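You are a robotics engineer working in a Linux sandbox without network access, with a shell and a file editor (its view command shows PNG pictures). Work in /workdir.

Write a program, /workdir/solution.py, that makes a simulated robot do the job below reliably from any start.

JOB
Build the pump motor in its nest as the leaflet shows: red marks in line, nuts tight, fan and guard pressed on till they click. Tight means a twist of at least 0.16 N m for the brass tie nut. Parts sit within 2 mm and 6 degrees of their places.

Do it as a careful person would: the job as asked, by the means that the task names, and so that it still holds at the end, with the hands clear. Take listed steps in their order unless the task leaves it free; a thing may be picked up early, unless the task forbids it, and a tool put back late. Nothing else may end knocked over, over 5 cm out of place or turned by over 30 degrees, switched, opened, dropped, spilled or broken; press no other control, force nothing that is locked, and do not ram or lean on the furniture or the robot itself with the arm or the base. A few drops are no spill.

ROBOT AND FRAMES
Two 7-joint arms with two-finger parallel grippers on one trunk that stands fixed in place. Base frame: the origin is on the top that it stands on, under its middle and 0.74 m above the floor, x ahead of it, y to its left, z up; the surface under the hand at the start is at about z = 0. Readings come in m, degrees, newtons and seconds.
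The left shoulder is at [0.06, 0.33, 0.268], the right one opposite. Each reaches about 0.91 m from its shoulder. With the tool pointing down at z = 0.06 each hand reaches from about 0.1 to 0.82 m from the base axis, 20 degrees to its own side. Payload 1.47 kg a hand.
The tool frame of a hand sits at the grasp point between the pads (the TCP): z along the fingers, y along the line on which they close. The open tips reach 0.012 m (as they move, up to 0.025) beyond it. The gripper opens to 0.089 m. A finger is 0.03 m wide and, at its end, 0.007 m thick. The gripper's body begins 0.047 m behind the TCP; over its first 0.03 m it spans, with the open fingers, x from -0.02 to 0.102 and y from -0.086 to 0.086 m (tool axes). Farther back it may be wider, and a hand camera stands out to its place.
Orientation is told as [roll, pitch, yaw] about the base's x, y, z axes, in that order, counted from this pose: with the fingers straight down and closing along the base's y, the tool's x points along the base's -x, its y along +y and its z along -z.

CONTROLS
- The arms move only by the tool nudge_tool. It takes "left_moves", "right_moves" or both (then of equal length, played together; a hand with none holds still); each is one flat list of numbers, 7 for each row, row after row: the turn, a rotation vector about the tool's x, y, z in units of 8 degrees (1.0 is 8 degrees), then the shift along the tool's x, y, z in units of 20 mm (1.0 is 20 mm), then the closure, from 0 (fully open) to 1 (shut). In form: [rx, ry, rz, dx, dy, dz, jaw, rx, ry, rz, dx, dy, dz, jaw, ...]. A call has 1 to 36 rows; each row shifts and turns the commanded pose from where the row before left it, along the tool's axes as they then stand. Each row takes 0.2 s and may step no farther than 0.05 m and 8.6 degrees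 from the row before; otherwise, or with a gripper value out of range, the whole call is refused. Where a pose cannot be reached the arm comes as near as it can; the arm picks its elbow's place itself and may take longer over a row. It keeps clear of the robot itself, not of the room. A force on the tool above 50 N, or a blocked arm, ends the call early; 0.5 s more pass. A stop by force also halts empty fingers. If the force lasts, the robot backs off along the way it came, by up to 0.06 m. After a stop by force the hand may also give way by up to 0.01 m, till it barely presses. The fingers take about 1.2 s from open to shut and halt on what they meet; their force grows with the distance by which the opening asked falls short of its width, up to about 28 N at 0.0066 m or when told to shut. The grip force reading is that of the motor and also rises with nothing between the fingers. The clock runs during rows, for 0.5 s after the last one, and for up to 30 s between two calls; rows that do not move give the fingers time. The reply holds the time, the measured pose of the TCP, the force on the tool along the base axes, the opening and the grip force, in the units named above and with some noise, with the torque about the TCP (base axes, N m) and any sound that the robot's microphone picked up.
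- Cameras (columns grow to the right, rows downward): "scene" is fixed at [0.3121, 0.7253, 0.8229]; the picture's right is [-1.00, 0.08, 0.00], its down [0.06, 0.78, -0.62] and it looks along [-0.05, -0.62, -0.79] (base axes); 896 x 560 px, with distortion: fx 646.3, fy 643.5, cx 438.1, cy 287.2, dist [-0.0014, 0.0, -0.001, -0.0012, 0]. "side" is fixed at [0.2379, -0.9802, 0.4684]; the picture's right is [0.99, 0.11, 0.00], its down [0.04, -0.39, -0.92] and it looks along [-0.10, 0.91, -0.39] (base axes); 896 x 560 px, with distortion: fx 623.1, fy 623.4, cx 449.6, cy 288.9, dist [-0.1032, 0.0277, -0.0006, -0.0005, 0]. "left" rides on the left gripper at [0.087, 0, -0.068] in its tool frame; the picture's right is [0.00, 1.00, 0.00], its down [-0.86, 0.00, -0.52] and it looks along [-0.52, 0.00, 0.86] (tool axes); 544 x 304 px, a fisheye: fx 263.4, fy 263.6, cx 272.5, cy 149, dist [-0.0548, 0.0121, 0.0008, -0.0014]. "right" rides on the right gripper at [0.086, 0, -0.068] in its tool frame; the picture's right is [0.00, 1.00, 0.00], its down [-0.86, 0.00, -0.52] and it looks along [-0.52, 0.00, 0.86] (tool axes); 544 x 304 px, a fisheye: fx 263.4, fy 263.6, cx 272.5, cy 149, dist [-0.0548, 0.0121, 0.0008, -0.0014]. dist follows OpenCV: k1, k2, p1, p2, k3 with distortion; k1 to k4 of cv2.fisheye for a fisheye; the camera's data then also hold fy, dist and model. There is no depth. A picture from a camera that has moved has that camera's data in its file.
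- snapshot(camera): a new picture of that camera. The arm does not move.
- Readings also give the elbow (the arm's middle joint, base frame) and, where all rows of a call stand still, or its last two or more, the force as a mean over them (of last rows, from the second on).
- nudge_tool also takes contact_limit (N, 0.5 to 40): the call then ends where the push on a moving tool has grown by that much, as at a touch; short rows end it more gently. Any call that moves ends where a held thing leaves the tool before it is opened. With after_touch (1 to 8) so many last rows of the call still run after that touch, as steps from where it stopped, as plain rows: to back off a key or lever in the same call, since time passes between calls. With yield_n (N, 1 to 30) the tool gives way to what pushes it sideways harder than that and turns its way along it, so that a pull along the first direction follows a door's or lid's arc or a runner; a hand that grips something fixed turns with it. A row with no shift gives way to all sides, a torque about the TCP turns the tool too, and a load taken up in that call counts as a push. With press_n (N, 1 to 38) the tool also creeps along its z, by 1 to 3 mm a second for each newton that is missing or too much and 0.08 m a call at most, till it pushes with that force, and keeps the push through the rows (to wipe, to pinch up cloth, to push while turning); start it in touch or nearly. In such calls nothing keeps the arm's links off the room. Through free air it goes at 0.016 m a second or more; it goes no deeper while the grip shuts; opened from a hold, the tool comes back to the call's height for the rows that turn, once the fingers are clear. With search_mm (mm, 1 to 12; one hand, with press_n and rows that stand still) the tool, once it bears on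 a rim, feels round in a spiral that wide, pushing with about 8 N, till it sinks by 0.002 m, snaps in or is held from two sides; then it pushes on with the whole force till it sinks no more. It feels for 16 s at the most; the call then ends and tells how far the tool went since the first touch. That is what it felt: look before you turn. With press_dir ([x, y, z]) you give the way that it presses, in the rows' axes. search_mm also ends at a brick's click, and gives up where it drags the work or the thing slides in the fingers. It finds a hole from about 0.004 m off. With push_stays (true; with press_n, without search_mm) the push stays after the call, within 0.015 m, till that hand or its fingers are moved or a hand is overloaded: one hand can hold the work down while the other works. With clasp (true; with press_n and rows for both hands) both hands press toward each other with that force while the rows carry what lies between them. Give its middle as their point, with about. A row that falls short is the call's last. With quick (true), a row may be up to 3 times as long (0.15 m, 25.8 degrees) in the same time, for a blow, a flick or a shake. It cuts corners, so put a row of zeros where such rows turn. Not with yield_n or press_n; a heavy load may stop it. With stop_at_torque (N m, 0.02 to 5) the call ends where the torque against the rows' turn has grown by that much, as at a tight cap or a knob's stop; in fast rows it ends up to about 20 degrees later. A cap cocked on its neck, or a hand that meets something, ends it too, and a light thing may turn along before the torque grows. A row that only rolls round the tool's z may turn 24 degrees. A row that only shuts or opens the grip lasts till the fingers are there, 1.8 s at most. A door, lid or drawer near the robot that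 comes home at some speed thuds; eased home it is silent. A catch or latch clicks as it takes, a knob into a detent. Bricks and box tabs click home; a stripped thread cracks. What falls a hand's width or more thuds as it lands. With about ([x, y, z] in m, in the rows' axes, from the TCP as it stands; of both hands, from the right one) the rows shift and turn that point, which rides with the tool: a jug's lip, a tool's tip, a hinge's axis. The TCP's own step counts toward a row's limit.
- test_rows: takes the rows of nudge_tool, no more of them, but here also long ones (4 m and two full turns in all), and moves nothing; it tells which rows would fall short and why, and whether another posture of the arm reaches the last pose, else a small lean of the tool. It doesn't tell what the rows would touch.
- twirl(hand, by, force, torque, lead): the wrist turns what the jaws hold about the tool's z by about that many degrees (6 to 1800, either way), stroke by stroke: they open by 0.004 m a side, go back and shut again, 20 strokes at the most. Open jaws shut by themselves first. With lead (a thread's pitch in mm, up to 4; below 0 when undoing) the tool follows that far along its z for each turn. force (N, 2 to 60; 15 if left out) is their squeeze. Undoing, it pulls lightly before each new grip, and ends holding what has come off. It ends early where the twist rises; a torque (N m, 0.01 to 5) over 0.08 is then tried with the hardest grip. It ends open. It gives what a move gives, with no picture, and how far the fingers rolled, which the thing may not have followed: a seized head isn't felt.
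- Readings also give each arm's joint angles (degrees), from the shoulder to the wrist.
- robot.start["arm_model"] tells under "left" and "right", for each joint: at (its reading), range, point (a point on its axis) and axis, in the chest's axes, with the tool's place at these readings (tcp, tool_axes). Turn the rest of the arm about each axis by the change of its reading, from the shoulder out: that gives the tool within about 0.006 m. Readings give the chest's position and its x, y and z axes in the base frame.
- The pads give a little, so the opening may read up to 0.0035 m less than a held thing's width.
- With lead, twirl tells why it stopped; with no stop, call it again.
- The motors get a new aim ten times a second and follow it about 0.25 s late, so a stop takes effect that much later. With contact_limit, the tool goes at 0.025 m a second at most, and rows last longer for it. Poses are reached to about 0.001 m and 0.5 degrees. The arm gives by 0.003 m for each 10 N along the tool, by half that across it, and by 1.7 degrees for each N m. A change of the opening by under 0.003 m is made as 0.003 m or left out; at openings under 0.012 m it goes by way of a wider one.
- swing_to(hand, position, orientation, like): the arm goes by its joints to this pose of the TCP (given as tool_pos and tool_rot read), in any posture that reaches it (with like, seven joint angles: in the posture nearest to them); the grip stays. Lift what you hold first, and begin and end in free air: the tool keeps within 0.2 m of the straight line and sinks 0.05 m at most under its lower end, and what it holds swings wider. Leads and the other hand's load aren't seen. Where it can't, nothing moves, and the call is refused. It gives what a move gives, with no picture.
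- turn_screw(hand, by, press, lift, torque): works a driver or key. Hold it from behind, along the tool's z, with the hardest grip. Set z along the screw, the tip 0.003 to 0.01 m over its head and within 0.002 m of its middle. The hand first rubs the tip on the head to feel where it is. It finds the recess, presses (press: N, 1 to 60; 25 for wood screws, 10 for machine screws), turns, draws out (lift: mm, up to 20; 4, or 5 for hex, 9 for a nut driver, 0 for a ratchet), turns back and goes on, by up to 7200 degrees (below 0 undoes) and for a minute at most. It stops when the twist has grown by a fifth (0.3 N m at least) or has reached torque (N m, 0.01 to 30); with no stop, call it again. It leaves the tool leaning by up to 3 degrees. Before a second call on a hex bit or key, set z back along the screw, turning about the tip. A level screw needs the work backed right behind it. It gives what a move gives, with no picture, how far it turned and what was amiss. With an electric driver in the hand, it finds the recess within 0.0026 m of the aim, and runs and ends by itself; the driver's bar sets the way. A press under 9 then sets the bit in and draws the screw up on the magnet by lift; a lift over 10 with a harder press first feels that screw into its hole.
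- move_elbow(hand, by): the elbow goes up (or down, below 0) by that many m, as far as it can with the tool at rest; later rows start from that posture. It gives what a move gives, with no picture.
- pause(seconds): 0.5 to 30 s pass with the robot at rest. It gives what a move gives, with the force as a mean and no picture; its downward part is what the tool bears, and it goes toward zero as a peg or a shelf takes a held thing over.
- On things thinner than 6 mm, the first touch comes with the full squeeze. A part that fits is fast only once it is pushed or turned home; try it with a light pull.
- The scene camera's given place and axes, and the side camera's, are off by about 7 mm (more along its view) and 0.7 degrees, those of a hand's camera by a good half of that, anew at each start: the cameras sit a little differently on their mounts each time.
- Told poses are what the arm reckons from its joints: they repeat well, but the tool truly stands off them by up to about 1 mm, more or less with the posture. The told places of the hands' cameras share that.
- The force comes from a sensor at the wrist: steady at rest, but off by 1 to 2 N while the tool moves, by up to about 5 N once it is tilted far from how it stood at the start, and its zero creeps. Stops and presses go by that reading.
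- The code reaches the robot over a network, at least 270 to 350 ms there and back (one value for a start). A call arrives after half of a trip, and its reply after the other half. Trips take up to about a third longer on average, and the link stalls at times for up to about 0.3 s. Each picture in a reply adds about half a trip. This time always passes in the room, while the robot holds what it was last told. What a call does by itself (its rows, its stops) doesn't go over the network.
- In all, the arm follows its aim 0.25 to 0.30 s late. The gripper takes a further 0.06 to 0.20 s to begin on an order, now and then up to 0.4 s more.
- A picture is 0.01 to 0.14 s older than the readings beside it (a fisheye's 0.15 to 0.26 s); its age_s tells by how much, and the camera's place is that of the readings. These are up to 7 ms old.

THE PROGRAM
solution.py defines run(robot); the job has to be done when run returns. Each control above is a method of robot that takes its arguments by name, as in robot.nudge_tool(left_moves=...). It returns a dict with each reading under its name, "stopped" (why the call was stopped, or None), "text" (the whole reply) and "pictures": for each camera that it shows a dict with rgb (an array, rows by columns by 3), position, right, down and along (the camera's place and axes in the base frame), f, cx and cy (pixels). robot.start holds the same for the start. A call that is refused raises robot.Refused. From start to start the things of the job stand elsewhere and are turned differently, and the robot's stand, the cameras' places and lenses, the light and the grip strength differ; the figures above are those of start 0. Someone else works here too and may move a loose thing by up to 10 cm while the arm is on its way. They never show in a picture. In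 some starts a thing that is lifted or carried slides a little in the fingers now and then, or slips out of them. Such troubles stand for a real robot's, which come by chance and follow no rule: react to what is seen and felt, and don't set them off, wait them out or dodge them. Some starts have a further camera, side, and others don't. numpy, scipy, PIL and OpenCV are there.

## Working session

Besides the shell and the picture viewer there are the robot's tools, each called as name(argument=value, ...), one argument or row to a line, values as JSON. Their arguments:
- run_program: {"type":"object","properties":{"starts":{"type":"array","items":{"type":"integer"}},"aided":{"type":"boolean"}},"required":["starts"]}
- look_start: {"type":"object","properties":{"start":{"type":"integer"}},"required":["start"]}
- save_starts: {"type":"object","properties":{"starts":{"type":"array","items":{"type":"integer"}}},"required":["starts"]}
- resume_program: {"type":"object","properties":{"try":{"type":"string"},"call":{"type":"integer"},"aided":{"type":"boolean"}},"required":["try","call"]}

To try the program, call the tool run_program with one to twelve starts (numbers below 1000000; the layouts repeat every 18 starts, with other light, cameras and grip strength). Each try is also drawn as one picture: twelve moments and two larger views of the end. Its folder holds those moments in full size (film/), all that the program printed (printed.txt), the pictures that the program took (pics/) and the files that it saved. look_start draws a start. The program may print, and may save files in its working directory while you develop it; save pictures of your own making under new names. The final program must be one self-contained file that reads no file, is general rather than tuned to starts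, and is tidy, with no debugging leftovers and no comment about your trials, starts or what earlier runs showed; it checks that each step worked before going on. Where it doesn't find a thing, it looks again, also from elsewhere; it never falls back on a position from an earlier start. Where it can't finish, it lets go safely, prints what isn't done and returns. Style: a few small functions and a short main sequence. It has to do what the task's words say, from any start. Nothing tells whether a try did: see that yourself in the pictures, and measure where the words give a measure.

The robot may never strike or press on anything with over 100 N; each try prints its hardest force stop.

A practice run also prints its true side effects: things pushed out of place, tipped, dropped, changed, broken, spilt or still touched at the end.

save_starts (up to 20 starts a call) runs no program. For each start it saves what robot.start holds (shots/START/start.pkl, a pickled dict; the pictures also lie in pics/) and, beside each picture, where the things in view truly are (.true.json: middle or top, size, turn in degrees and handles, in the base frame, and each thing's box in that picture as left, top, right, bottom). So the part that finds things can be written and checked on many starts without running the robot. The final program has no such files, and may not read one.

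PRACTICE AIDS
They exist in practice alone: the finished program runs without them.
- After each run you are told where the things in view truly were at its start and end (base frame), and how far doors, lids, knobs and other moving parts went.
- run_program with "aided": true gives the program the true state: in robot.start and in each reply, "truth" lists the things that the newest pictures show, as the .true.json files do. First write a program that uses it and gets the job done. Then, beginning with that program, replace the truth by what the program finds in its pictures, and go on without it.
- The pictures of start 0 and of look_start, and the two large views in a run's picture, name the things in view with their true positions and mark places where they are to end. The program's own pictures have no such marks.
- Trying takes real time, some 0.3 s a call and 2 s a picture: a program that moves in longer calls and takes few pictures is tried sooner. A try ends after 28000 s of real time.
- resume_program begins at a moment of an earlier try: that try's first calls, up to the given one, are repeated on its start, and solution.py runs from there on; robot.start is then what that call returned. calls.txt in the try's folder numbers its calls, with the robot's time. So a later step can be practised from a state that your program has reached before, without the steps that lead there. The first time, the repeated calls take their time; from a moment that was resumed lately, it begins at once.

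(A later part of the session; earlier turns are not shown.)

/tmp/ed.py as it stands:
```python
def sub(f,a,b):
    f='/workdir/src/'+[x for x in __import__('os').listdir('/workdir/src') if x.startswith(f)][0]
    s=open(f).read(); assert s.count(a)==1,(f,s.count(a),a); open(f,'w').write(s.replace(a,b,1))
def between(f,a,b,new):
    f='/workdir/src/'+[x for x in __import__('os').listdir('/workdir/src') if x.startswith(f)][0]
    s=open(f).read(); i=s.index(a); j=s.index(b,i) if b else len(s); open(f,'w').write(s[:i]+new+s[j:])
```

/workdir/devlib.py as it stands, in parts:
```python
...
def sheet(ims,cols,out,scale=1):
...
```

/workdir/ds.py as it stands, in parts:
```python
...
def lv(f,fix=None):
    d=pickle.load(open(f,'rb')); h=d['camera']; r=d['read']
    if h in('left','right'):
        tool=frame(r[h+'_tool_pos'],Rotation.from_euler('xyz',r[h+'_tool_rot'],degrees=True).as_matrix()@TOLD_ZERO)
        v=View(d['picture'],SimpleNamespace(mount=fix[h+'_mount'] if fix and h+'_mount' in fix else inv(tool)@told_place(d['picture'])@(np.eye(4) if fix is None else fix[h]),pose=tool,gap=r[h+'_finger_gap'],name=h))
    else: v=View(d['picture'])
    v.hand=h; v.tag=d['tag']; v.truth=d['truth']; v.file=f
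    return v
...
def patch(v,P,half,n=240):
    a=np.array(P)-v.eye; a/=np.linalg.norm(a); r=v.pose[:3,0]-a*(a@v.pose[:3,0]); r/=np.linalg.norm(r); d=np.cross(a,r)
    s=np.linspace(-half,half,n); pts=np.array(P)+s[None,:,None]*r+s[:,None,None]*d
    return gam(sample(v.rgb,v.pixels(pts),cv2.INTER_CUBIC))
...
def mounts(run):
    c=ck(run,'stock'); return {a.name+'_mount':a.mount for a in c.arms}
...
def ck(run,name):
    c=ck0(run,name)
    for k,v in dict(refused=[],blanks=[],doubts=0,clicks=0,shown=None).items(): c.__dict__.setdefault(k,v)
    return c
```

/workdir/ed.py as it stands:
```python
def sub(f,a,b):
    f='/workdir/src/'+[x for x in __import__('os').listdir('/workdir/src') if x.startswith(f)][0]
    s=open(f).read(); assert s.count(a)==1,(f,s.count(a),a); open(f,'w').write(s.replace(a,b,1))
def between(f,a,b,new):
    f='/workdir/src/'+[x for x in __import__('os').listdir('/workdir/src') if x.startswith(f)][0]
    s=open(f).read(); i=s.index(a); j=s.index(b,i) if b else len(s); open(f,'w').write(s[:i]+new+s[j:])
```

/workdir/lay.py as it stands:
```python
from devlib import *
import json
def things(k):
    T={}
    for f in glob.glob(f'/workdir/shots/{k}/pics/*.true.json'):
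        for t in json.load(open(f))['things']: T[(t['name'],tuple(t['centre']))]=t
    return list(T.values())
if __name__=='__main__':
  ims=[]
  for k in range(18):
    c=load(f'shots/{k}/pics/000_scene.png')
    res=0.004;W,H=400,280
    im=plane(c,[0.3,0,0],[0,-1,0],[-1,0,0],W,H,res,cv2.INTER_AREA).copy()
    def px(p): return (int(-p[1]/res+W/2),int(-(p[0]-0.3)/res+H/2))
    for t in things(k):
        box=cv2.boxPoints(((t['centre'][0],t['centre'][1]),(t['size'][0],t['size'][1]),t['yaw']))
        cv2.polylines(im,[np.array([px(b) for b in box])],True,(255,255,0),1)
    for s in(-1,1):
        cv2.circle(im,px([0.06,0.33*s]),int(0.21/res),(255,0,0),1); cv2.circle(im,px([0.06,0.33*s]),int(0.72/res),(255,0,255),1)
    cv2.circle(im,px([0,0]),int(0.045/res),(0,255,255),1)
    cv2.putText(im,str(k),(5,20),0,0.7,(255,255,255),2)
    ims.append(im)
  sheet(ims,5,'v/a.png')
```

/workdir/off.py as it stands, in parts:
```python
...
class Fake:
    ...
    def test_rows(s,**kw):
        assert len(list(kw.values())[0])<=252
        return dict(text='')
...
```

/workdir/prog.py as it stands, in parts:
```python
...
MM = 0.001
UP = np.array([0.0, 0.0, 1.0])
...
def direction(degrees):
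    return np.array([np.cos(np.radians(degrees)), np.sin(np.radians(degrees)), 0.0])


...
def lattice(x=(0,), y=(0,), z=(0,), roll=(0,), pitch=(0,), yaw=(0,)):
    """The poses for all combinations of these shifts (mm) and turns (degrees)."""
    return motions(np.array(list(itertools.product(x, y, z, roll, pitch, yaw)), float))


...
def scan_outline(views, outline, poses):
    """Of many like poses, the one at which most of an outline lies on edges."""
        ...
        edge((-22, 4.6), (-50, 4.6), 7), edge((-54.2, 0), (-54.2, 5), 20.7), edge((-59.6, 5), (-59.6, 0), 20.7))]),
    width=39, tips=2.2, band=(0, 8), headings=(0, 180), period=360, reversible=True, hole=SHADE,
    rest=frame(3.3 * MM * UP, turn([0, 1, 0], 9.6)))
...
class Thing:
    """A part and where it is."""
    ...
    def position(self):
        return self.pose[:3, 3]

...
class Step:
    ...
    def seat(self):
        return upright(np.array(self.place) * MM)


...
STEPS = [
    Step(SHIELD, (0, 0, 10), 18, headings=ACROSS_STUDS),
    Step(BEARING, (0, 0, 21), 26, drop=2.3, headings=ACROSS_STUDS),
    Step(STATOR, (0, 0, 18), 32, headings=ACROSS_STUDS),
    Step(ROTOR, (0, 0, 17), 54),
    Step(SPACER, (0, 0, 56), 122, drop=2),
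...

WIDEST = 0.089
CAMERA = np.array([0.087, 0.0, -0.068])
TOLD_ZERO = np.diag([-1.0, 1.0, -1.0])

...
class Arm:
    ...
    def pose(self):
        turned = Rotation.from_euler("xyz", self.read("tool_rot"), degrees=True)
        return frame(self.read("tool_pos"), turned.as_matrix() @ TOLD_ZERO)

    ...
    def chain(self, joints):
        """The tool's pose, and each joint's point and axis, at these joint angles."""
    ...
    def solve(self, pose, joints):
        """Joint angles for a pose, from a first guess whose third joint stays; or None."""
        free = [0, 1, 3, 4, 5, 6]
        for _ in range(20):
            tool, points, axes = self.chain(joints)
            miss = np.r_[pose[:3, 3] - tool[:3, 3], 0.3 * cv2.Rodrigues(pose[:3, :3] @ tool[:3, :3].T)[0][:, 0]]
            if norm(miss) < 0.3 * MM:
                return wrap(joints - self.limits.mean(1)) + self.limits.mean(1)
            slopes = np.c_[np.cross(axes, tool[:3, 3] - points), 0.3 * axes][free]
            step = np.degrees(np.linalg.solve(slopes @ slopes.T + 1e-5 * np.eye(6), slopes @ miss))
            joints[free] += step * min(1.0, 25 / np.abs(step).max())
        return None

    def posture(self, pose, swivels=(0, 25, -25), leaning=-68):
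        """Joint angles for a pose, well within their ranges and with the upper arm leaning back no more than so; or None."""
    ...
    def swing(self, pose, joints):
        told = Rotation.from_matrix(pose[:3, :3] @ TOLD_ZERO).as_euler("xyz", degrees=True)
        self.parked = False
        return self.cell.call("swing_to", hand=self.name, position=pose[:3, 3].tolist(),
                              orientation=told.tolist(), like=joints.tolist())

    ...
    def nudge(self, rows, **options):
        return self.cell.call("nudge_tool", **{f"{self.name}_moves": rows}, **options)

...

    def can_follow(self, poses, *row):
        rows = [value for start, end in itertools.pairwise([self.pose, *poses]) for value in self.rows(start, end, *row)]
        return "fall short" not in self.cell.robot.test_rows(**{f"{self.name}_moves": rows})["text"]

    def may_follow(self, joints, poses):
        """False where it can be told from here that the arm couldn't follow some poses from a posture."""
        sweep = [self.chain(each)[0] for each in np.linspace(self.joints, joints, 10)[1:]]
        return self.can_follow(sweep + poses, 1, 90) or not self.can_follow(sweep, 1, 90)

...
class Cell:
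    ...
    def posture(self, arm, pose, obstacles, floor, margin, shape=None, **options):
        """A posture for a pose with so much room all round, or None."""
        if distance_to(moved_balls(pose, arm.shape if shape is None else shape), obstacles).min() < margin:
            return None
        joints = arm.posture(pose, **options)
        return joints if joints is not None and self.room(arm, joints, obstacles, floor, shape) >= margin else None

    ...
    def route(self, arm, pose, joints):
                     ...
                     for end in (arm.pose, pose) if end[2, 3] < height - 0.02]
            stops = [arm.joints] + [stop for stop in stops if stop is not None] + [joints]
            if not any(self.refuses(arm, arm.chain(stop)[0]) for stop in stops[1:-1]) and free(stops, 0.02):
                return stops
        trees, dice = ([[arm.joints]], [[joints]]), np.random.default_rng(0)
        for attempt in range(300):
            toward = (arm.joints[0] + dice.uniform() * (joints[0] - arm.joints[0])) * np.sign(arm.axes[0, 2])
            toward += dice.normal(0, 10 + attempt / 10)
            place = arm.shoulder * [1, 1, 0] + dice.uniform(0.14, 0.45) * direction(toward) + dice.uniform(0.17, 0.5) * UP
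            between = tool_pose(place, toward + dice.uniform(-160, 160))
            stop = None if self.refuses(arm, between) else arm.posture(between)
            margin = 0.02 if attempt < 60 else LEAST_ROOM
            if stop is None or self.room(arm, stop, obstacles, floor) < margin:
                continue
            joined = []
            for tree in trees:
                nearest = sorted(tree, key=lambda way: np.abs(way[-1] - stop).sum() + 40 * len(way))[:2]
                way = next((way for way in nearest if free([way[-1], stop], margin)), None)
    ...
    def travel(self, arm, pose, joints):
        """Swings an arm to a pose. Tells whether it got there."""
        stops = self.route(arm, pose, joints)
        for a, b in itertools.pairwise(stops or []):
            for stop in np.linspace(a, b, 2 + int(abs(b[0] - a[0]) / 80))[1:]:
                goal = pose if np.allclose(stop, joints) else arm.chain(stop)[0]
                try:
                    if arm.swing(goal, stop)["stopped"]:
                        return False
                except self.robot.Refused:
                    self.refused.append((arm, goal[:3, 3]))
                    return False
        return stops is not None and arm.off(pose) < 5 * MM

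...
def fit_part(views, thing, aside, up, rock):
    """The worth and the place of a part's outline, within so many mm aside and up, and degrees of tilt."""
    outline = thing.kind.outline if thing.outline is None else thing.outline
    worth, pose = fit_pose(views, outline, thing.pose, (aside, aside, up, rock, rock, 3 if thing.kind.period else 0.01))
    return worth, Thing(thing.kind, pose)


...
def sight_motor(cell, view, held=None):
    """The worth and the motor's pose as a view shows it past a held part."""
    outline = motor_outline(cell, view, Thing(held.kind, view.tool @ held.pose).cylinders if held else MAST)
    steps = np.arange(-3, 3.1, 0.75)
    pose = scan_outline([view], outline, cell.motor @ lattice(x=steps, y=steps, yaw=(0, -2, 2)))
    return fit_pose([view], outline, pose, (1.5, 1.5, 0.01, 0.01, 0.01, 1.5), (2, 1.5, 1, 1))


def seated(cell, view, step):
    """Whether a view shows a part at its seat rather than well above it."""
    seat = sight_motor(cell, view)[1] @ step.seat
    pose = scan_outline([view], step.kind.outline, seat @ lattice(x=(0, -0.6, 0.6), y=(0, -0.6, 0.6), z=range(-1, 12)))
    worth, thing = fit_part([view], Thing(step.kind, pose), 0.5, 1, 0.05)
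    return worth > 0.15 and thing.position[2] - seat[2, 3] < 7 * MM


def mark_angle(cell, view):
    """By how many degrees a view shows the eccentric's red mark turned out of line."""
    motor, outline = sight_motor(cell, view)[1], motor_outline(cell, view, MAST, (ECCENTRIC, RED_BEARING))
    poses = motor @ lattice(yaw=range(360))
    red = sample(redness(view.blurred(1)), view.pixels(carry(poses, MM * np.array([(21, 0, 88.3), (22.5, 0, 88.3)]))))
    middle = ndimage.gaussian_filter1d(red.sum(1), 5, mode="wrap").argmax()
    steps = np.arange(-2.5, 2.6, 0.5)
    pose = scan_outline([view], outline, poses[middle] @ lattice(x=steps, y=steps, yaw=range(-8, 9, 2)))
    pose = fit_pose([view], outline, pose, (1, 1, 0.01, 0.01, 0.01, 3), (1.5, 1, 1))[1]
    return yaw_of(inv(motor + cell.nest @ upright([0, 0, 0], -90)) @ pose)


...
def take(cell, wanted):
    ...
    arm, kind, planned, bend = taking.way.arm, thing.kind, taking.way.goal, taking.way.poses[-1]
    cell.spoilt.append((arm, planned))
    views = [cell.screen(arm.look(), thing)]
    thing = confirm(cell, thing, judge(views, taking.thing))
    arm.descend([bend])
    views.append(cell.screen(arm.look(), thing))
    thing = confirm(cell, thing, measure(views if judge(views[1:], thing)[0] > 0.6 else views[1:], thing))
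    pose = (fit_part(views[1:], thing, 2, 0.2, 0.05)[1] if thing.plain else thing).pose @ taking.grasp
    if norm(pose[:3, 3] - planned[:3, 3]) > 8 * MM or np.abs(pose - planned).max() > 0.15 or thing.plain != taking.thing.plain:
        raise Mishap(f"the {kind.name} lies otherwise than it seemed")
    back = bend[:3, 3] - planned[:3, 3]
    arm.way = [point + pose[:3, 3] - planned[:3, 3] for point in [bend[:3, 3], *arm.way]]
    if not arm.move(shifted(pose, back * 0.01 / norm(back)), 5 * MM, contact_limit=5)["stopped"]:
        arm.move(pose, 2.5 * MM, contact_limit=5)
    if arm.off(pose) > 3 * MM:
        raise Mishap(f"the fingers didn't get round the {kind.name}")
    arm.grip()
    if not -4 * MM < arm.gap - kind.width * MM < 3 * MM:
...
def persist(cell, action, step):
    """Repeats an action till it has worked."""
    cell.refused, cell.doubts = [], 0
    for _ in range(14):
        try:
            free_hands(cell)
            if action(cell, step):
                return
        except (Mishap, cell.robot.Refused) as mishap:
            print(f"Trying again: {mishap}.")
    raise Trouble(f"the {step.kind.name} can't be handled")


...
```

View /workdir/v/a.png

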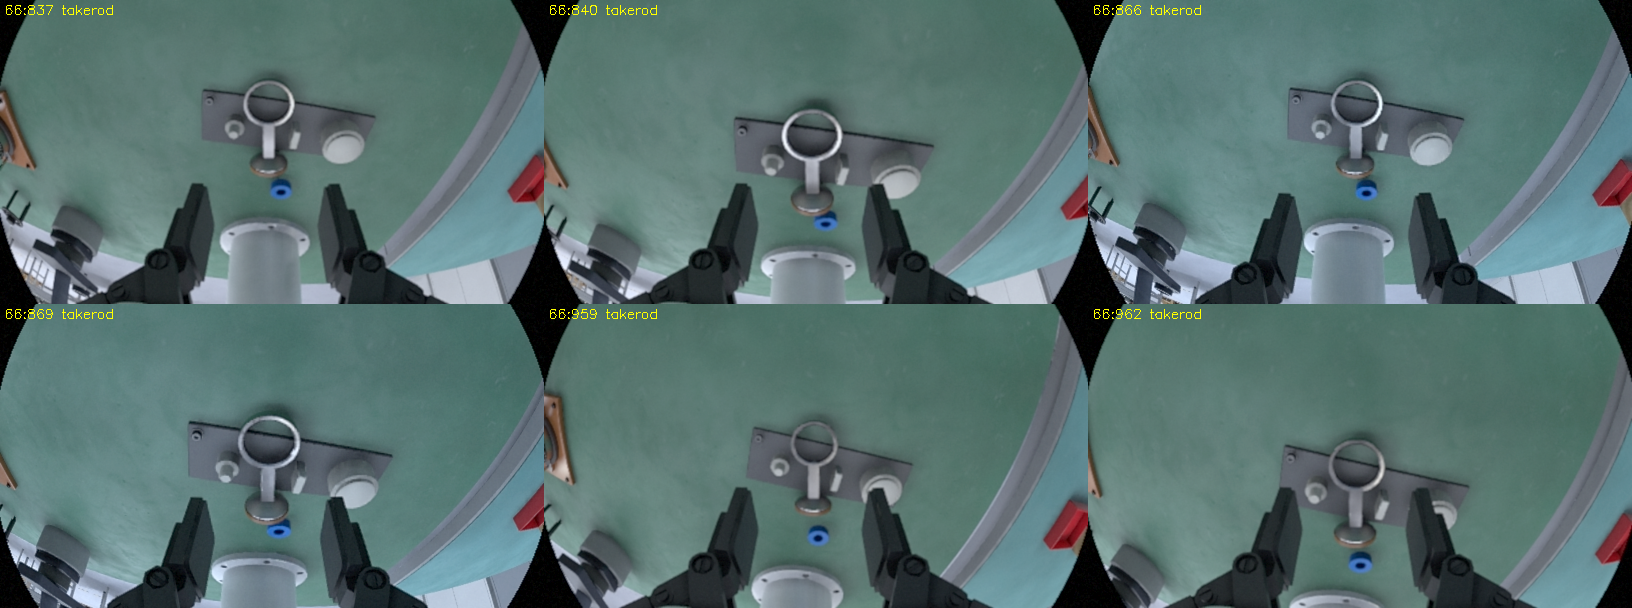

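```bash
cd /workdir && grep -E "^(84[0-3]|869|87[0-5]|96[2-8]|89[5-8]|91[1-4]) " runs/031_start166/log.txt | cut -c1-130; ls -d runs/*start{4,22,40,58,76,94,112,130,148,166} 2>/dev/null; grep -h "LOCATED rod" runs/*start{4,22,40,58,76,94,112,130,148,166}/log.txt 2>/dev/null | cut -c1-100
```

```text
840 snap right takerod
841 1807.4 nudge r contact=5 p[288.6 -299.5 39.4] r[0.0 -9.6 -168.9] F[0.6 -1.0 0.2] g54.7  
842 1809.2 nudge r contact=5 p[289.0 -299.9 33.9] r[-0.1 -9.6 -168.9] F[-0.1 -1.0 1.3] g54.7  stopped in row 4 (right hand): the f
843 1810.8 nudge r  p[290.0 -300.2 88.8] r[0.0 -9.5 -168.9] F[-0.5 -0.8 0.0] g54.7  
869 snap left takerod
870 1858.2 nudge l contact=5 p[290.1 -297.9 40.8] r[-0.7 -9.5 -170.0] F[0.3 -0.5 0.6] g54.7  
871 1860.3 nudge l contact=5 p[289.7 -297.9 33.4] r[-0.3 -9.4 -170.6] F[0.3 0.3 1.2] g54.7  stopped in row 5 (left hand): the forc
872 1862.6 nudge l  p[291.8 -297.9 35.8] r[0.1 -9.1 -170.5] F[0.84 1.36 4.13] g0.0  
873 1864.6 nudge l  p[291.6 -297.9 35.9] r[0.2 -9.1 -170.5] F[0.41 -0.46 1.0] g54.7  
874 1866.4 nudge l  p[288.2 -297.4 87.1] r[-0.3 -9.2 -170.5] F[0.3 -0.5 0.4] g54.7  
875 1868.8 nudge l  p[291.1 -298.5 131.5] r[-0.3 -9.2 -170.5] F[0.4 -0.4 -0.1] g54.7  
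895 snap right takerod
896 1903.1 nudge r contact=5 p[290.4 -299.0 40.2] r[-0.4 -9.4 -165.2] F[0.9 -0.9 0.7] g54.7  
897 1905.2 nudge r contact=5 p[290.5 -299.6 33.7] r[-0.5 -9.5 -165.7] F[-0.3 -0.7 1.2] g54.7  stopped in row 5 (right hand): the f
898 1906.9 nudge r  p[290.4 -299.4 89.6] r[-0.3 -9.7 -165.8] F[0.0 -0.7 0.0] g54.7  
911 snap left takerod
912 1935.5 nudge l contact=5 p[290.1 -297.9 40.7] r[0.3 9.6 14.2] F[0.9 -0.4 2.1] g54.7  
913 1936.8 nudge l contact=5 p[290.5 -297.3 39.6] r[0.3 9.4 14.2] F[1.8 0.1 -0.9] g54.7  stopped in row 3 (left hand): the force o
914 1938.5 nudge l  p[289.9 -297.6 89.7] r[0.5 9.6 14.2] F[0.6 -0.2 0.4] g54.7  
962 snap right takerod
963 2025.1 nudge r contact=5 p[293.3 -299.5 35.1] r[-0.5 5.2 -165.7] F[0.1 -0.2 0.5] g54.7  
964 2027.0 nudge r contact=5 p[293.0 -299.8 27.6] r[-0.1 5.8 -165.2] F[0.2 -0.2 1.0] g54.7  stopped in row 4 (right hand): the for
965 2028.9 nudge r  p[293.5 -298.8 30.0] r[-0.4 5.8 -165.5] F[-0.6 0.43 5.01] g38.9  
966 2030.6 nudge r  p[292.9 -299.6 86.3] r[-0.2 5.8 -165.6] F[0.1 -0.4 -0.2] g38.9  
967 2032.1 nudge r  p[293.3 -300.4 128.4] r[-0.2 5.8 -165.6] F[0.0 -0.3 -0.2] g38.9  
968 2033.6 nudge r  p[333.4 -293.0 128.7] r[-0.2 5.8 -165.6] F[-0.2 -0.5 0.2] g38.9  
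runs/010_start22
runs/016_start4
runs/017_start58
runs/019_start76
runs/021_start76
runs/027_start148
runs/031_start166
LOCATED rod [282.5 -300.3 3.5] y10 t10 ERR -1.7,-1.7,0.2 y-0.0
LOCATED rod [283.0 -299.5 3.5] y10 t10 ERR -1.2,-0.9,0.2 y-0.2
LOCATED rod [284.1 -299.2 3.4] y10 t10 ERR -0.1,-0.6,0.1 y-0.4
LOCATED rod [286.8 -317.4 3.4] y-2 t10 ERR -0.7,0.3,0.1 y-0.4
LOCATED rod [285.1 -298.5 3.4] y10 t10 ERR 0.9,0.1,0.1 y-0.3
LOCATED rod [286.0 -298.6 3.5] y13 t10 ERR -0.0,0.0,0.2 y0.1
```

```bash
cd /workdir && for r in 016_start4 017_start58 019_start76 021_start76 027_start148; do echo == $r; grep -E "^(OVER rod|TAKEN \S+ rod|PRINT.*rod|PRINT STOP|PRINT built)" runs/$r/log.txt | cut -c1-110; done; python - <<'E'
from ds import *
fix=mounts('031_start166')
ims=[]
for n in (840,852,869,911):
    v=lv(glob.glob(f'runs/031_start166/my/{n:04d}_*.pkl')[0],fix)
    ims.append(patch(v,[0.27,-0.30,0.01],0.07,420))
sheet(ims,4,'v/a.png')
E
```

```text
== 016_start4
PRINT STOPPED no hand can get at the eccentric 0
== 017_start58
OVER rod right rank 0 lean -10 heading 10 crowd 0.52
PRINT Trying again: the fingers didn't close on the piston rod.
OVER rod left rank 0 lean -10 heading 10 crowd 0.34
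PRINT Trying again: the fingers didn't close on the piston rod.
OVER rod left rank 0 lean 10 heading -170 crowd 0.32
PRINT Trying again: the fingers didn't close on the piston rod.
OVER rod right rank 1 lean -5 heading -169 crowd 0.41
TAKEN right rod [322.5 -293.3 102.7] y9 t10 ERR -0.8,0.3,99.4 y-0.6
PRINT STOPPED there is no bare spot for the piston rod 11
PRINT The hands are not clear: there is no bare spot for the piston rod.
== 019_start76
OVER rod right rank 0 lean -10 heading 10 crowd 0.49
PRINT Trying again: the fingers didn't close on the piston rod.
OVER rod right rank 0 lean 10 heading -170 crowd 0.38
PRINT Trying again: the fingers didn't close on the piston rod.
OVER rod left rank 0 lean -10 heading 9 crowd 0.48
PRINT Trying again: the fingers didn't close on the piston rod.
OVER rod left rank 0 lean 10 heading -170 crowd 0.36
PRINT Trying again: the piston rod is not where it was.
OVER rod right rank 0 lean -10 heading -2 crowd 0.4
TAKEN right rod [286.5 -318.1 102.8] y-2 t10 ERR -1.0,0.2,99.5 y2.1
PRINT built
== 021_start76
== 027_start148
```

View /workdir/v/a.png

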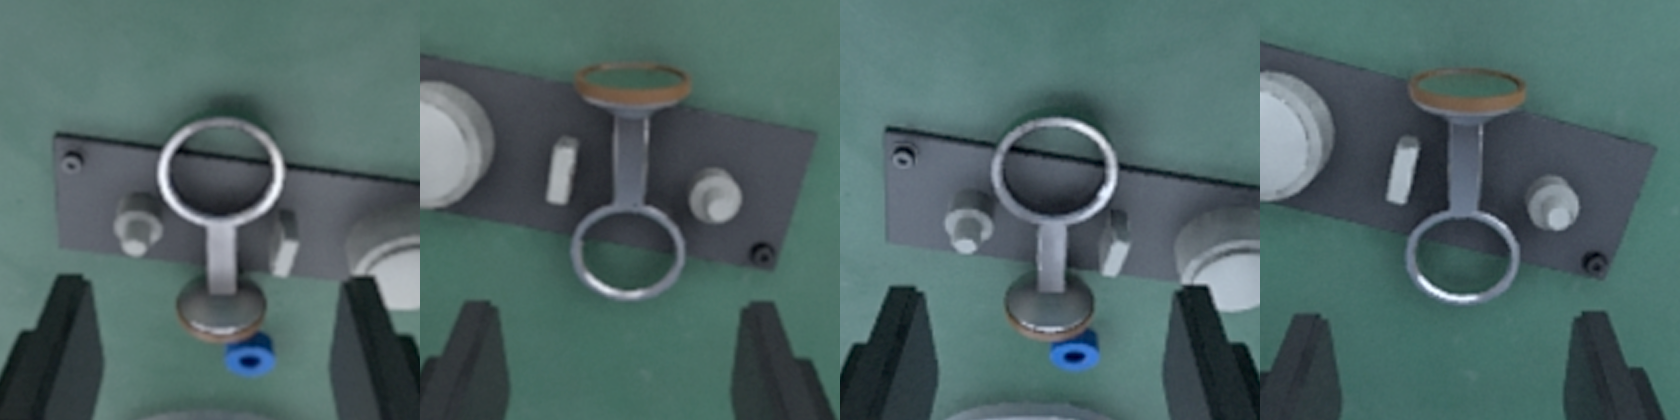

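```bash
cd /workdir && cat > st5.py <<'E'
import re,glob,numpy as np
R=[]
for f in glob.glob('runs/031_*/log.txt'):
    last=None
    for l in open(f):
        m=re.match(r'(\d+) ([\d.]+) swing (\w) .*?p\[(.*?)\].*q\[(.*?)\]',l)
        if m:
            cur=(int(m[1]),float(m[2]),m[3],np.array(m[4].split(),float),np.array(m[5].split(),float))
            if last and last[0]==cur[0]-1 and last[2]==cur[2]: R.append((cur[1]-last[1],np.linalg.norm(cur[3]-last[3]),np.abs(cur[4]-last[4]).max()))
            last=cur
R=np.array(R)
for lo,hi in((0,3),(3,6),(6,10),(10,15),(15,25),(25,40),(40,60),(60,90),(90,150),(150,400)):
    s=R[(R[:,2]>=lo)&(R[:,2]<hi)]
    if len(s): print(lo,hi,len(s),'time',np.percentile(s[:,0],[10,50,90]).round(1),'dist',np.percentile(s[:,1],[10,50,90]).round())
E
python st5.py; cat st3.py | head -30; python st3.py 2>&1 | tail -32 | cut -c1-170
```

```text
0 3 1 time [3.4 3.4 3.4] dist [1. 1. 1.]
3 6 3 time [1.1 1.2 1.2] dist [25. 26. 29.]
6 10 39 time [1.2 1.3 1.4] dist [40. 47. 56.]
10 15 59 time [1.3 1.3 1.4] dist [48. 67. 68.]
15 25 40 time [1.3 1.5 1.7] dist [ 67.  94. 136.]
25 40 108 time [1.6 1.7 2. ] dist [110. 177. 243.]
40 60 285 time [1.9 2.2 3. ] dist [155. 278. 427.]
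60 90 285 time [2.3 2.5 3.2] dist [119. 259. 466.]
90 150 127 time [3.  3.3 3.9] dist [ 59. 179. 295.]
150 400 73 time [4.2 5.3 6.7] dist [ 55. 201. 308.]
import re,glob,sys,numpy as np
for f in sorted(sum([glob.glob(f'runs/{p}*/log.txt') for p in sys.argv[1:]],[])):
    L=open(f).read().split('\n'); run=f.split('/')[1]
    calls=[(i,re.match(r'(\d+) (\S+) (\w+) \w .*?p\[(\S+) (\S+) (\S+)\].* g([\d.]+)',l)) for i,l in enumerate(L)]
    calls=[(i,m) for i,m in calls if m]
    for i,l in enumerate(L):
        m=re.match(r'PRINT Trying again: the (.*) slipped',l)
        if not m: continue
        prev=[c for c in calls if c[0]<i]
        k=len(prev)-3; c=prev[k][1]; b=prev[k-1][1]
        j=k-1
        while j>0 and abs(float(prev[j-1][1][7])-float(b[7]))<1.5: j-=1
        dt=float(c[2])-float(prev[j][1][2])
        nxt=next((x for x in L[i:] if x.startswith('INSPECT') and 'ERR' in x),'')
        e=re.search(r'\[(\S+) (\S+) \S+\] y\S+ t(\S+) ERR (\S+?),(\S+?),',nxt)
        tt=re.search(r'truetilt (\S+)',nxt)
        d=''
        if e: d='%.0f'%np.hypot(float(e[1])-float(e[4])-float(c[4]),float(e[2])-float(e[5])-float(c[5]))
        print(run,m[1][-12:].ljust(12),c[3],'dt %.1f'%dt,'z %s>%s'%(b[6],c[6]),'dxy %.0f'%np.hypot(float(c[4])-float(b[4]),float(c[5])-float(b[5])),'rest',d,'tilt',tt[1] if tt else 0)
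```

```bash
cd /workdir && python st3.py 019 021 024 027 031 2>&1 | cut -c1-120
```

```text
019_start82 aled bearing nudge dt 2.2 z 63.2>67.1 dxy 1 rest 3 tilt 0
019_start87 crankcase    nudge dt 1.7 z 34.1>86.8 dxy 1 rest 8 tilt 0
024_start126 aled bearing nudge dt 3.5 z 63.0>147.3 dxy 0 rest 2 tilt 0
024_start127 rass tie nut nudge dt 1.6 z 29.7>68.3 dxy 1 rest 1 tilt 0
024_start127 aled bearing nudge dt 1.5 z 28.3>62.6 dxy 1 rest 1 tilt 0
024_start129 rass tie nut swing dt 5.4 z 122.9>166.2 dxy 103 rest 38 tilt 0
024_start129 eccentric    nudge dt 1.5 z 34.9>71.0 dxy 1 rest 1 tilt 0
024_start137 rass tie nut swing dt 4.8 z 123.2>151.9 dxy 3 rest 3 tilt 0
024_start137 rass tie nut nudge dt 1.7 z 30.2>69.7 dxy 1 rest 30 tilt 180
024_start137 rass tie nut nudge dt 3.2 z 69.1>124.6 dxy 1 rest 8 tilt 0
024_start137 blue collar  nudge dt 1.5 z 27.2>65.4 dxy 1 rest 1 tilt 0
024_start138 stator       nudge dt 2.0 z 41.3>100.6 dxy 0 rest 6 tilt 0
024_start138 eccentric    swing dt 5.5 z 128.4>148.3 dxy 161 rest 60 tilt 0
027_start153 rass tie nut swing dt 54.1 z 124.5>133.3 dxy 88 rest 45 tilt 0
027_start157 rass tie nut nudge dt 3.3 z 70.1>123.7 dxy 2 rest 1 tilt 0
027_start157 aled bearing nudge dt 3.8 z 107.7>149.0 dxy 1 rest 44 tilt 0
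027_start157 aled bearing nudge dt 1.7 z 32.1>71.2 dxy 29 rest 22 tilt 0
027_start161 rotor        nudge dt 1.6 z 108.5>159.1 dxy 1 rest 2 tilt 0
031_start164 crankcase    nudge dt 2.1 z 33.9>99.5 dxy 1 rest 8 tilt 0
031_start166 aled bearing swing dt 7.5 z 219.6>220.5 dxy 118 rest 16 tilt 90
031_start172 brass spacer swing dt 10.9 z 233.2>420.4 dxy 40 rest 169 tilt 180
031_start173 brass spacer nudge dt 16.2 z 124.9>94.6 dxy 0 rest 6 tilt 0
031_start173 rass tie nut nudge dt 0.9 z 67.4>71.2 dxy 0 rest 14 tilt 0
031_start174 aled bearing swing dt 6.6 z 160.7>164.0 dxy 198 rest 367 tilt 0
```

```bash
cd /workdir && grep -h "REFUSED" runs/0{24,27,31}_*/log.txt | cut -c1-200 | sed 's/[0-9.]\+/N/g' | sort | uniq -c | sort -rn | head; grep -c REFUSED runs/031_*/log.txt | tr '\n' ' '; grep -h -B3 -A2 "REFUSED" runs/031_*/log.txt | cut -c1-260 | head -30; n=$(grep -n "spacer slipped" runs/031_start172/log.txt | cut -d: -f1); sed -n "$((n-14)),$((n))p" runs/031_start172/log.txt | cut -c1-170
```

```text
     17 - swing_to REFUSED it found no way there; nothing moved {'position': [N, -N, N], 'like': [-N, -N, N, N, N, N, -N]}
     13 - swing_to REFUSED it found no way there; nothing moved {'position': [N, -N, N], 'like': [N, -N, N, N, -N, N, N]}
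     11 - swing_to REFUSED it found no way there; nothing moved {'position': [N, -N, N], 'like': [-N, -N, N, N, N, N, N]}
      8 - swing_to REFUSED it found no way there; nothing moved {'position': [N, -N, N], 'like': [N, -N, N, N, N, N, -N]}
      8 - swing_to REFUSED it found no way there; nothing moved {'position': [N, -N, N], 'like': [-N, -N, N, N, -N, N, N]}
      7 - swing_to REFUSED it found no way there; nothing moved {'position': [N, -N, N], 'like': [N, -N, N, N, -N, N, -N]}
      5 - swing_to REFUSED it found no way there; nothing moved {'position': [-N, -N, N], 'like': [N, N, N, N, -N, N, N]}
      4 - swing_to REFUSED it found no way there; nothing moved {'position': [N, N, N], 'like': [N, N, N, N, N, N, -N]}
      3 - swing_to REFUSED it found no way there; nothing moved {'position': [N, N, N], 'like': [N, -N, N, N, N, N, -N]}
      2 - swing_to REFUSED it found no way there; nothing moved {'position': [N, N, N], 'like': [N, -N, N, N, -N, N, N]}
runs/031_start164/log.txt:0 runs/031_start166/log.txt:3 runs/031_start167/log.txt:0 runs/031_start169/log.txt:0 runs/031_start171/log.txt:5 runs/031_start172/log.txt:1 runs/031_start173/log.txt:0 runs/031_start174/log.txt:0 runs/031_start175/log.txt:0 runs/031_start176/log.txt:0 runs/031_start177/log.txt:0 runs/031_start178/log.txt:7 74 snap left survey
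75 136.0 swing r  p[142.7 -626.6 268.8] r[0.1 0.0 80.7] F[0.1 0.0 -0.1] g88.8 q[-73 -34 -1 140 -1 73 26] 
76 138.2 swing r  p[354.7 -420.9 324.6] r[0.1 0.2 150.5] F[0.2 0.2 -0.1] g88.8 q[-17 -34 0 131 0 82 12] 
- swing_to REFUSED it found no way there; nothing moved {'position': [0.29, -0.137, 0.38], 'like': [39.972, -33.251, 0.0, 122.012, 0.007, 91.232, -0.017]}
77 140.2 swing r  p[360.0 -329.5 380.0] r[0.0 0.1 -179.9] F[0.8 0.0 0.3] g88.8 q[0 -33 0 122 0 91 0] 
78 142.4 swing l  p[104.8 -167.5 290.2] r[-0.2 27.1 90.1] F[-0.1 -0.2 0.0] g88.8 q[82 -14 2 131 5 36 -9] 
--
TAKEN left black [376.8 -67.4 146.0] y-52 t90 ERR -1.2,3.6,16.0 truetilt 90 c[0.378, -0.071, 0.146]
384 test every row is in reach
385 739.5 swing l  p[391.9 -86.2 219.8] r[0.4 -20.2 128.4] F[-0.2 0.1 -0.3] g25.2 q[51 31 1 74 0 95 0] 
- swing_to REFUSED it found no way there; nothing moved {'position': [0.389, -0.138, 0.22], 'like': [75.459, 35.233, 0.0, 83.317, -53.542, 92.583, 125.344]}
386 test every row is in reach
387 744.4 swing l  p[386.1 -127.9 161.8] r[-0.5 60.0 170.9] F[-0.2 -1.0 0.4] g25.2 q[68 14 0 126 -91 49 131] 
--
LOCATED rod [286.0 -298.6 3.5] y13 t10 ERR -0.0,0.0,0.2 y0.1
882 test every row is in reach
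883 1880.2 swing l  p[257.7 -248.2 169.0] r[0.0 20.0 119.9] F[0.2 -0.8 0.8] g54.7 q[70 18 2 110 -9 32 19] 
- swing_to REFUSED it found no way there; nothing moved {'position': [0.29, -0.298, 0.17], 'like': [66.654, 46.761, 0.0, 58.286, 9.618, 77.163, -102.612]}
884 1883.0 swing l  p[272.5 107.6 268.5] r[0.0 0.3 109.2] F[0.3 -0.4 0.4] g54.7 q[47 -34 0 141 0 73 -24] 
885 1886.3 swing l  p[393.0 479.5 330.9] r[-0.1 -0.1 -168.1] F[0.2 -0.4 0.5] g54.7 q[-23 -22 -1 122 0 80 -12] 
--
70 120.8 nudge l  p[335.8 -218.4 290.8] r[-0.1 27.1 120.0] F[-1.94 -0.09 -0.84] g88.8  
71 snap left survey
72 124.0 swing r  p[342.2 -431.1 379.4] r[0.0 -0.1 159.9] F[0.2 -0.2 0.1] g88.8 q[-20 -33 0 122 0 91 0] 
- swing_to REFUSED it found no way there; nothing moved {'position': [0.36, -0.33, 0.38], 'like': [0.033, -33.235, 0.0, 121.993, -0.004, 91.25, 0.013]}
- swing_to REFUSED it found no way there; nothing moved {'position': [0.342, -0.228, 0.38], 'like': [20.033, -33.235, 0.0, 121.993, -0.004, 91.25, 0.013]}
- swing_to REFUSED it found no way there; nothing moved {'position': [0.29, -0.137, 0.38], 'like': [40.033, -33.235, 0.0, 121.993, -0.004, 91.25, 0.013]}
- swing_to REFUSED it found no way there; nothing moved {'position': [0.36, -0.33, 0.38], 'like': [0.033, -33.235, 0.0, 121.993, -0.004, 91.25, 0.013]}
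73 127.4 swing r  p[341.4 -432.3 379.7] r[0.0 -0.1 159.9] F[0.2 -0.1 0.2] g88.8 q[-20 -33 0 122 0 91 0] 
74 130.1 swing l  p[151.0 -197.5 286.1] r[0.0 34.3 60.1] F[-0.5 -1.0 -1.3] g88.8 q[70 -4 3 122 37 44 -70] 
346 snap right takespace
CONFIRM 1.39 space [-42.5 -66.3 0.2] y-0 t0 ERR 0.5,-0.3,0.2
347 669.3 nudge r contact=5 p[-52.1 -79.7 40.7] r[0.2 -14.8 59.9] F[0.1 0.7 -0.4] g31.5  
348 671.2 nudge r contact=5 p[-49.8 -80.7 30.9] r[-0.2 -15.1 60.0] F[-0.1 0.5 -0.2] g31.5  
349 673.0 nudge r  p[-49.8 -80.6 30.6] r[-0.1 -15.2 60.2] F[-0.11 0.68 -0.13] g16.1 q[103 -13 12 173 -41 15 -86] 
350 674.5 nudge r  p[-51.3 -80.7 68.9] r[-0.1 -15.1 60.2] F[-0.4 1.0 -0.5] g16.1  
351 676.2 nudge r  p[-50.3 -80.3 125.0] r[-0.1 -15.1 60.2] F[-0.3 1.1 -0.5] g16.1  
TAKEN right space [-42.2 -66.2 94.6] y-0 t0 ERR 0.8,-0.2,-0.4
352 test right hand would fall short: row 2, 3, 4, 5, 6, 7, 8, 9, 10, 11, 12 (row 2: the arm would meet the robot's body; short by 0.031 m and 9.0 degrees; another postur
353 test right hand would fall short: row 2, 3, 4, 5, 6, 7, 8, 9 (row 2: the arm would meet the robot's body; short by 0.031 m and 9.0 degrees; another posture of the arm
354 679.7 swing r  p[-46.7 -130.1 233.2] r[-0.1 0.1 53.9] F[-0.1 0.3 -0.8] g16.1 q[117 -52 1 156 1 76 -116] 
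355 683.9 swing r  p[-77.8 -154.8 420.4] r[-0.1 0.3 -103.7] F[-0.2 0.4 0.1] g0.0 q[123 -45 2 122 2 103 49] heard: thud | stopped (right hand): the held thing left the too
356 686.0 nudge r  p[-77.9 -154.8 420.0] r[-0.1 0.3 -103.6] F[-0.29 0.37 0.19] g0.0  
357 687.5 nudge r  p[-77.9 -154.8 420.0] r[-0.1 0.3 -103.6] F[-0.29 0.35 0.18] g22.0  
PRINT Trying again: the brass spacer slipped out of the fingers.
```

```bash
cd /workdir && cat > e2.py <<'E'
from ed import *
# rod: pads further toward the end of its ring
sub('p3_parts',"width=39, tips=2.2, band=(0, 8), headings=(0, 180),","width=39, tips=2.6, band=(0, 8), middle=6, headings=(0, 180),")
# gentle carrying
sub('p4_','''    def can_follow(self, poses, *row):
        rows = [value for start, end in itertools.pairwise([self.pose, *poses]) for value in self.rows(start, end, *row)]
        return "fall short" not in self.cell.robot.test_rows(**{f"{self.name}_moves": rows})["text"]
''','''    def rows_through(self, poses, *row):
        return [value for start, end in itertools.pairwise(poses) for value in self.rows(start, end, *row)]

    def sweep(self, joints, count):
        """Poses on the way of a swing to a posture."""
        return [self.chain(each)[0] for each in np.linspace(self.joints, joints, count)]

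    def glide(self, joints):
        """Goes gently along the way of a swing, as it should with a part in hand. Tells whether nothing stopped it."""
        rows = self.rows_through(self.sweep(joints, 2 + int(np.abs(joints - self.joints).max() / 6)), 0.018)
        return not any(self.nudge(rows[first:first + CALL_SIZE])["stopped"] for first in range(0, len(rows), CALL_SIZE))

    def can_follow(self, poses, *row):
        rows = self.rows_through([self.pose, *poses], *row)
        return "fall short" not in self.cell.robot.test_rows(**{f"{self.name}_moves": rows})["text"]
''')
sub('p4_','''        sweep = [self.chain(each)[0] for each in np.linspace(self.joints, joints, 10)[1:]]
''','''        sweep = self.sweep(joints, 10)[1:]
''')
sub('p4_','''WIDEST = 0.089
''','''WIDEST = 0.089
CALL_SIZE = 36 * 7      # the most numbers that the rows of one call may have
''')
sub('p5_','''                    if arm.swing(goal, stop)["stopped"]:
''','''                    if arm.held and not arm.glide(stop) or arm.swing(goal, stop)["stopped"]:
''')
sub('p5_','''            place = arm.shoulder * [1, 1, 0] + dice.uniform(0.14, 0.45) * direction(toward) + dice.uniform(0.17, 0.5) * UP
''','''            height = dice.uniform(0.17, min(0.24 + attempt / 200, 0.5))
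            place = arm.shoulder * [1, 1, 0] + dice.uniform(0.14, 0.45) * direction(toward) + height * UP
''')
# seated
between('p6_','def seated(cell, view, step):','def mark_angle','''def seated(cell, view, step):
    """Whether a view shows a part at its seat rather than well above it. The part may hide much of the motor."""
    def sits_at(seat):
        nearby = seat @ lattice(x=(0, -0.6, 0.6), y=(0, -0.6, 0.6), z=range(-1, 12))
        worth, thing = fit_part([view], Thing(step.kind, scan_outline([view], step.kind.outline, nearby)), 0.5, 1, 0.05)
        return worth > 0.15 and thing.position[2] - seat[2, 3] < 7 * MM

    return sits_at(sight_motor(cell, view)[1] @ step.seat) or sits_at(cell.motor @ step.seat)


''')
# take
sub('p8_','''    if norm(pose[:3, 3] - planned[:3, 3]) > 8 * MM or np.abs(pose - planned).max() > 0.15 or thing.plain != taking.thing.plain:
        raise''','''    change = max(norm(pose[:3, 3] - planned[:3, 3]) / (8 * MM), np.abs(pose - planned).max() / 0.15)
    if change > min(1 + cell.doubts / 4, 2) or thing.plain != taking.thing.plain:
        cell.doubts += 1
        raise''')
sub('p8_','for _ in range(14):','for _ in range(20):')
E
python e2.py && sh build.sh && python - <<'E'
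from ds import *
import wrap
run='031_start173'; c=ck(run,'s5'); v=lv(glob.glob(f'runs/{run}/my/0479_*.pkl')[0],mounts(run))
print(seated(c,v,STEPS[5]))
E
awk 'length>130' prog.py | wc -l; awk '{print length}' prog.py | sort -n | tail -3; grep -n "#" prog.py | grep -v "# -----" | cut -c1-190; cat smoke.py | head -80
```

```text
True
9
133
135
135
163:        rgb[(rgb[..., 1] > 235) & (rgb[..., 2] < 195)] = 2 * PALETTE[BRASS]     # glaring brass looks pale
269:# An outline is rows of: x, y, z of a point on a level edge, and x, y of the way across that edge.
419:    tubes: list             # upright tubes that fill it out: x, y, inner and outer radius, bottom, top, colour
420:    outline: np.ndarray     # its sharp edges as seen from above
421:    width: float            # between the pads
422:    tips: float             # the height of the fingertips on it
423:    band: tuple             # the heights between which the pads can hold it
424:    ledge: float = -99      # the top of a wider portion that the fingers have to stay above
425:    middle: float = 0       # x of the point between the pads
427:    period: int = 0         # the turn after which it looks the same; 0 if it is round
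429:    hole: int = SHADOW      # the colour that shows through it
430:    rest: np.ndarray = field(default_factory=frame)     # how it lies on the bench
431:    underside: np.ndarray = None                        # its edges from below, if it looks much the same from there
599:    place: tuple            # of the part's foot when it is home
600:    entry: float            # the height of its foot where it first meets the motor
601:    drop: float = 0         # how far short of home the fingers let it go
754:CALL_SIZE = 36 * 7      # the most numbers that the rows of one call may have
806:        self.held, self.way = None, []      # the part in the tool's frame; the points that lead back up to free air
807:        self.source = None                  # the way by which the held part was taken
989:# Obstacles are upright cylinders: x, y, radius, bottom, top.
1032:        self.things = []        # the loose parts whose places are known
1033:        self.lost = []          # where parts were last that have to be looked for
1034:        self.built = []         # the parts that are home
1035:        self.spoilt = []        # arms and tool poses with which a grasp failed
1036:        self.blanks = []        # places where the fingers shut on nothing
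1037:        self.refused = []       # arms and places that they couldn't swing to
1038:        self.doubts = 0         # how often the part in question didn't show where it was thought to be
1040:        self.shown = None       # the latest view of the motor past an empty hand
1041:        self.covered = np.ones(CHART.shape[:2], np.float32)     # 0 where the bench was seen bare
1274:ONE_VIEW = {ROTOR: 0.72, CRANKCASE: 0.85}      # how much a single view counts for the parts that other things resemble
1473:BY_THE_NEST = 0.15      # within this distance the motor may be in the way of a hand
1474:DIRECT, BY_STANDING, BY_LAYING = range(3)      # a part goes home at once, or is first stood up or laid on its side
1494:    grasp: np.ndarray       # the tool's pose in the part's frame
1687:NUT_RUN = 1800          # degrees that stop a nut short of its ear; drawn down on one side alone, the crankcase would cock
1688:FOLDED_ELBOW = 177      # degrees beyond which the robot can't twirl
1689:PLATE_WIDTH = 0.043     # of the eccentric
"""runs solution.py on a kinematic fake with a fixed picture, to catch crashes: python smoke.py START"""
import sys,os,runpy,signal; sys.path.insert(0,'/workdir')
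import off,prog,pickle,numpy as np
k=int(sys.argv[1]); d=f'/tmp/smoke/x_start{k}'; os.makedirs(d,exist_ok=True); os.chdir(d)
f=off.Fake(k%18); f.cell=prog.Cell(f)
class R:
    Refused=off.Fake.Refused; start=f.start; n=0
    def __getattr__(s,name):
        def call(**kw):
            R.n+=1
            if R.n>int(sys.argv[2]): raise SystemExit('smoke ok')
            if name=='snapshot': return dict(f.r,pictures=f.start['pictures'])
            f.cell.reading=f.r; return getattr(f,name)(**kw)
        return call
prog.calibrate=lambda V,N:(V[0].arm.mount,N,1)
if len(sys.argv)>3:
    off.stub(); T=[prog.Thing(off.NAMES[t["name"]],off.true6(t)) for t in off.things(k%18) if t["name"] in off.NAMES]
    def loc(c,kind,s=()):
        t=min((t for t in T if t.kind is kind),key=lambda t:-min([prog.apart(t.centre,x.centre) for x in c.things]+[1])); c.things.append(t); return t
    prog.locate=loc; ro=prog.reach_over
    def r2(c,t):
        r=ro(c,t); f.width=r[0].kind.width*1e-3; return r
    prog.reach_over=r2; prog.Cell.screen=lambda s,v,t=None:(s.covered.fill(0),v)[1]
runpy.run_path('/workdir/solution.py')['run'](R())
```

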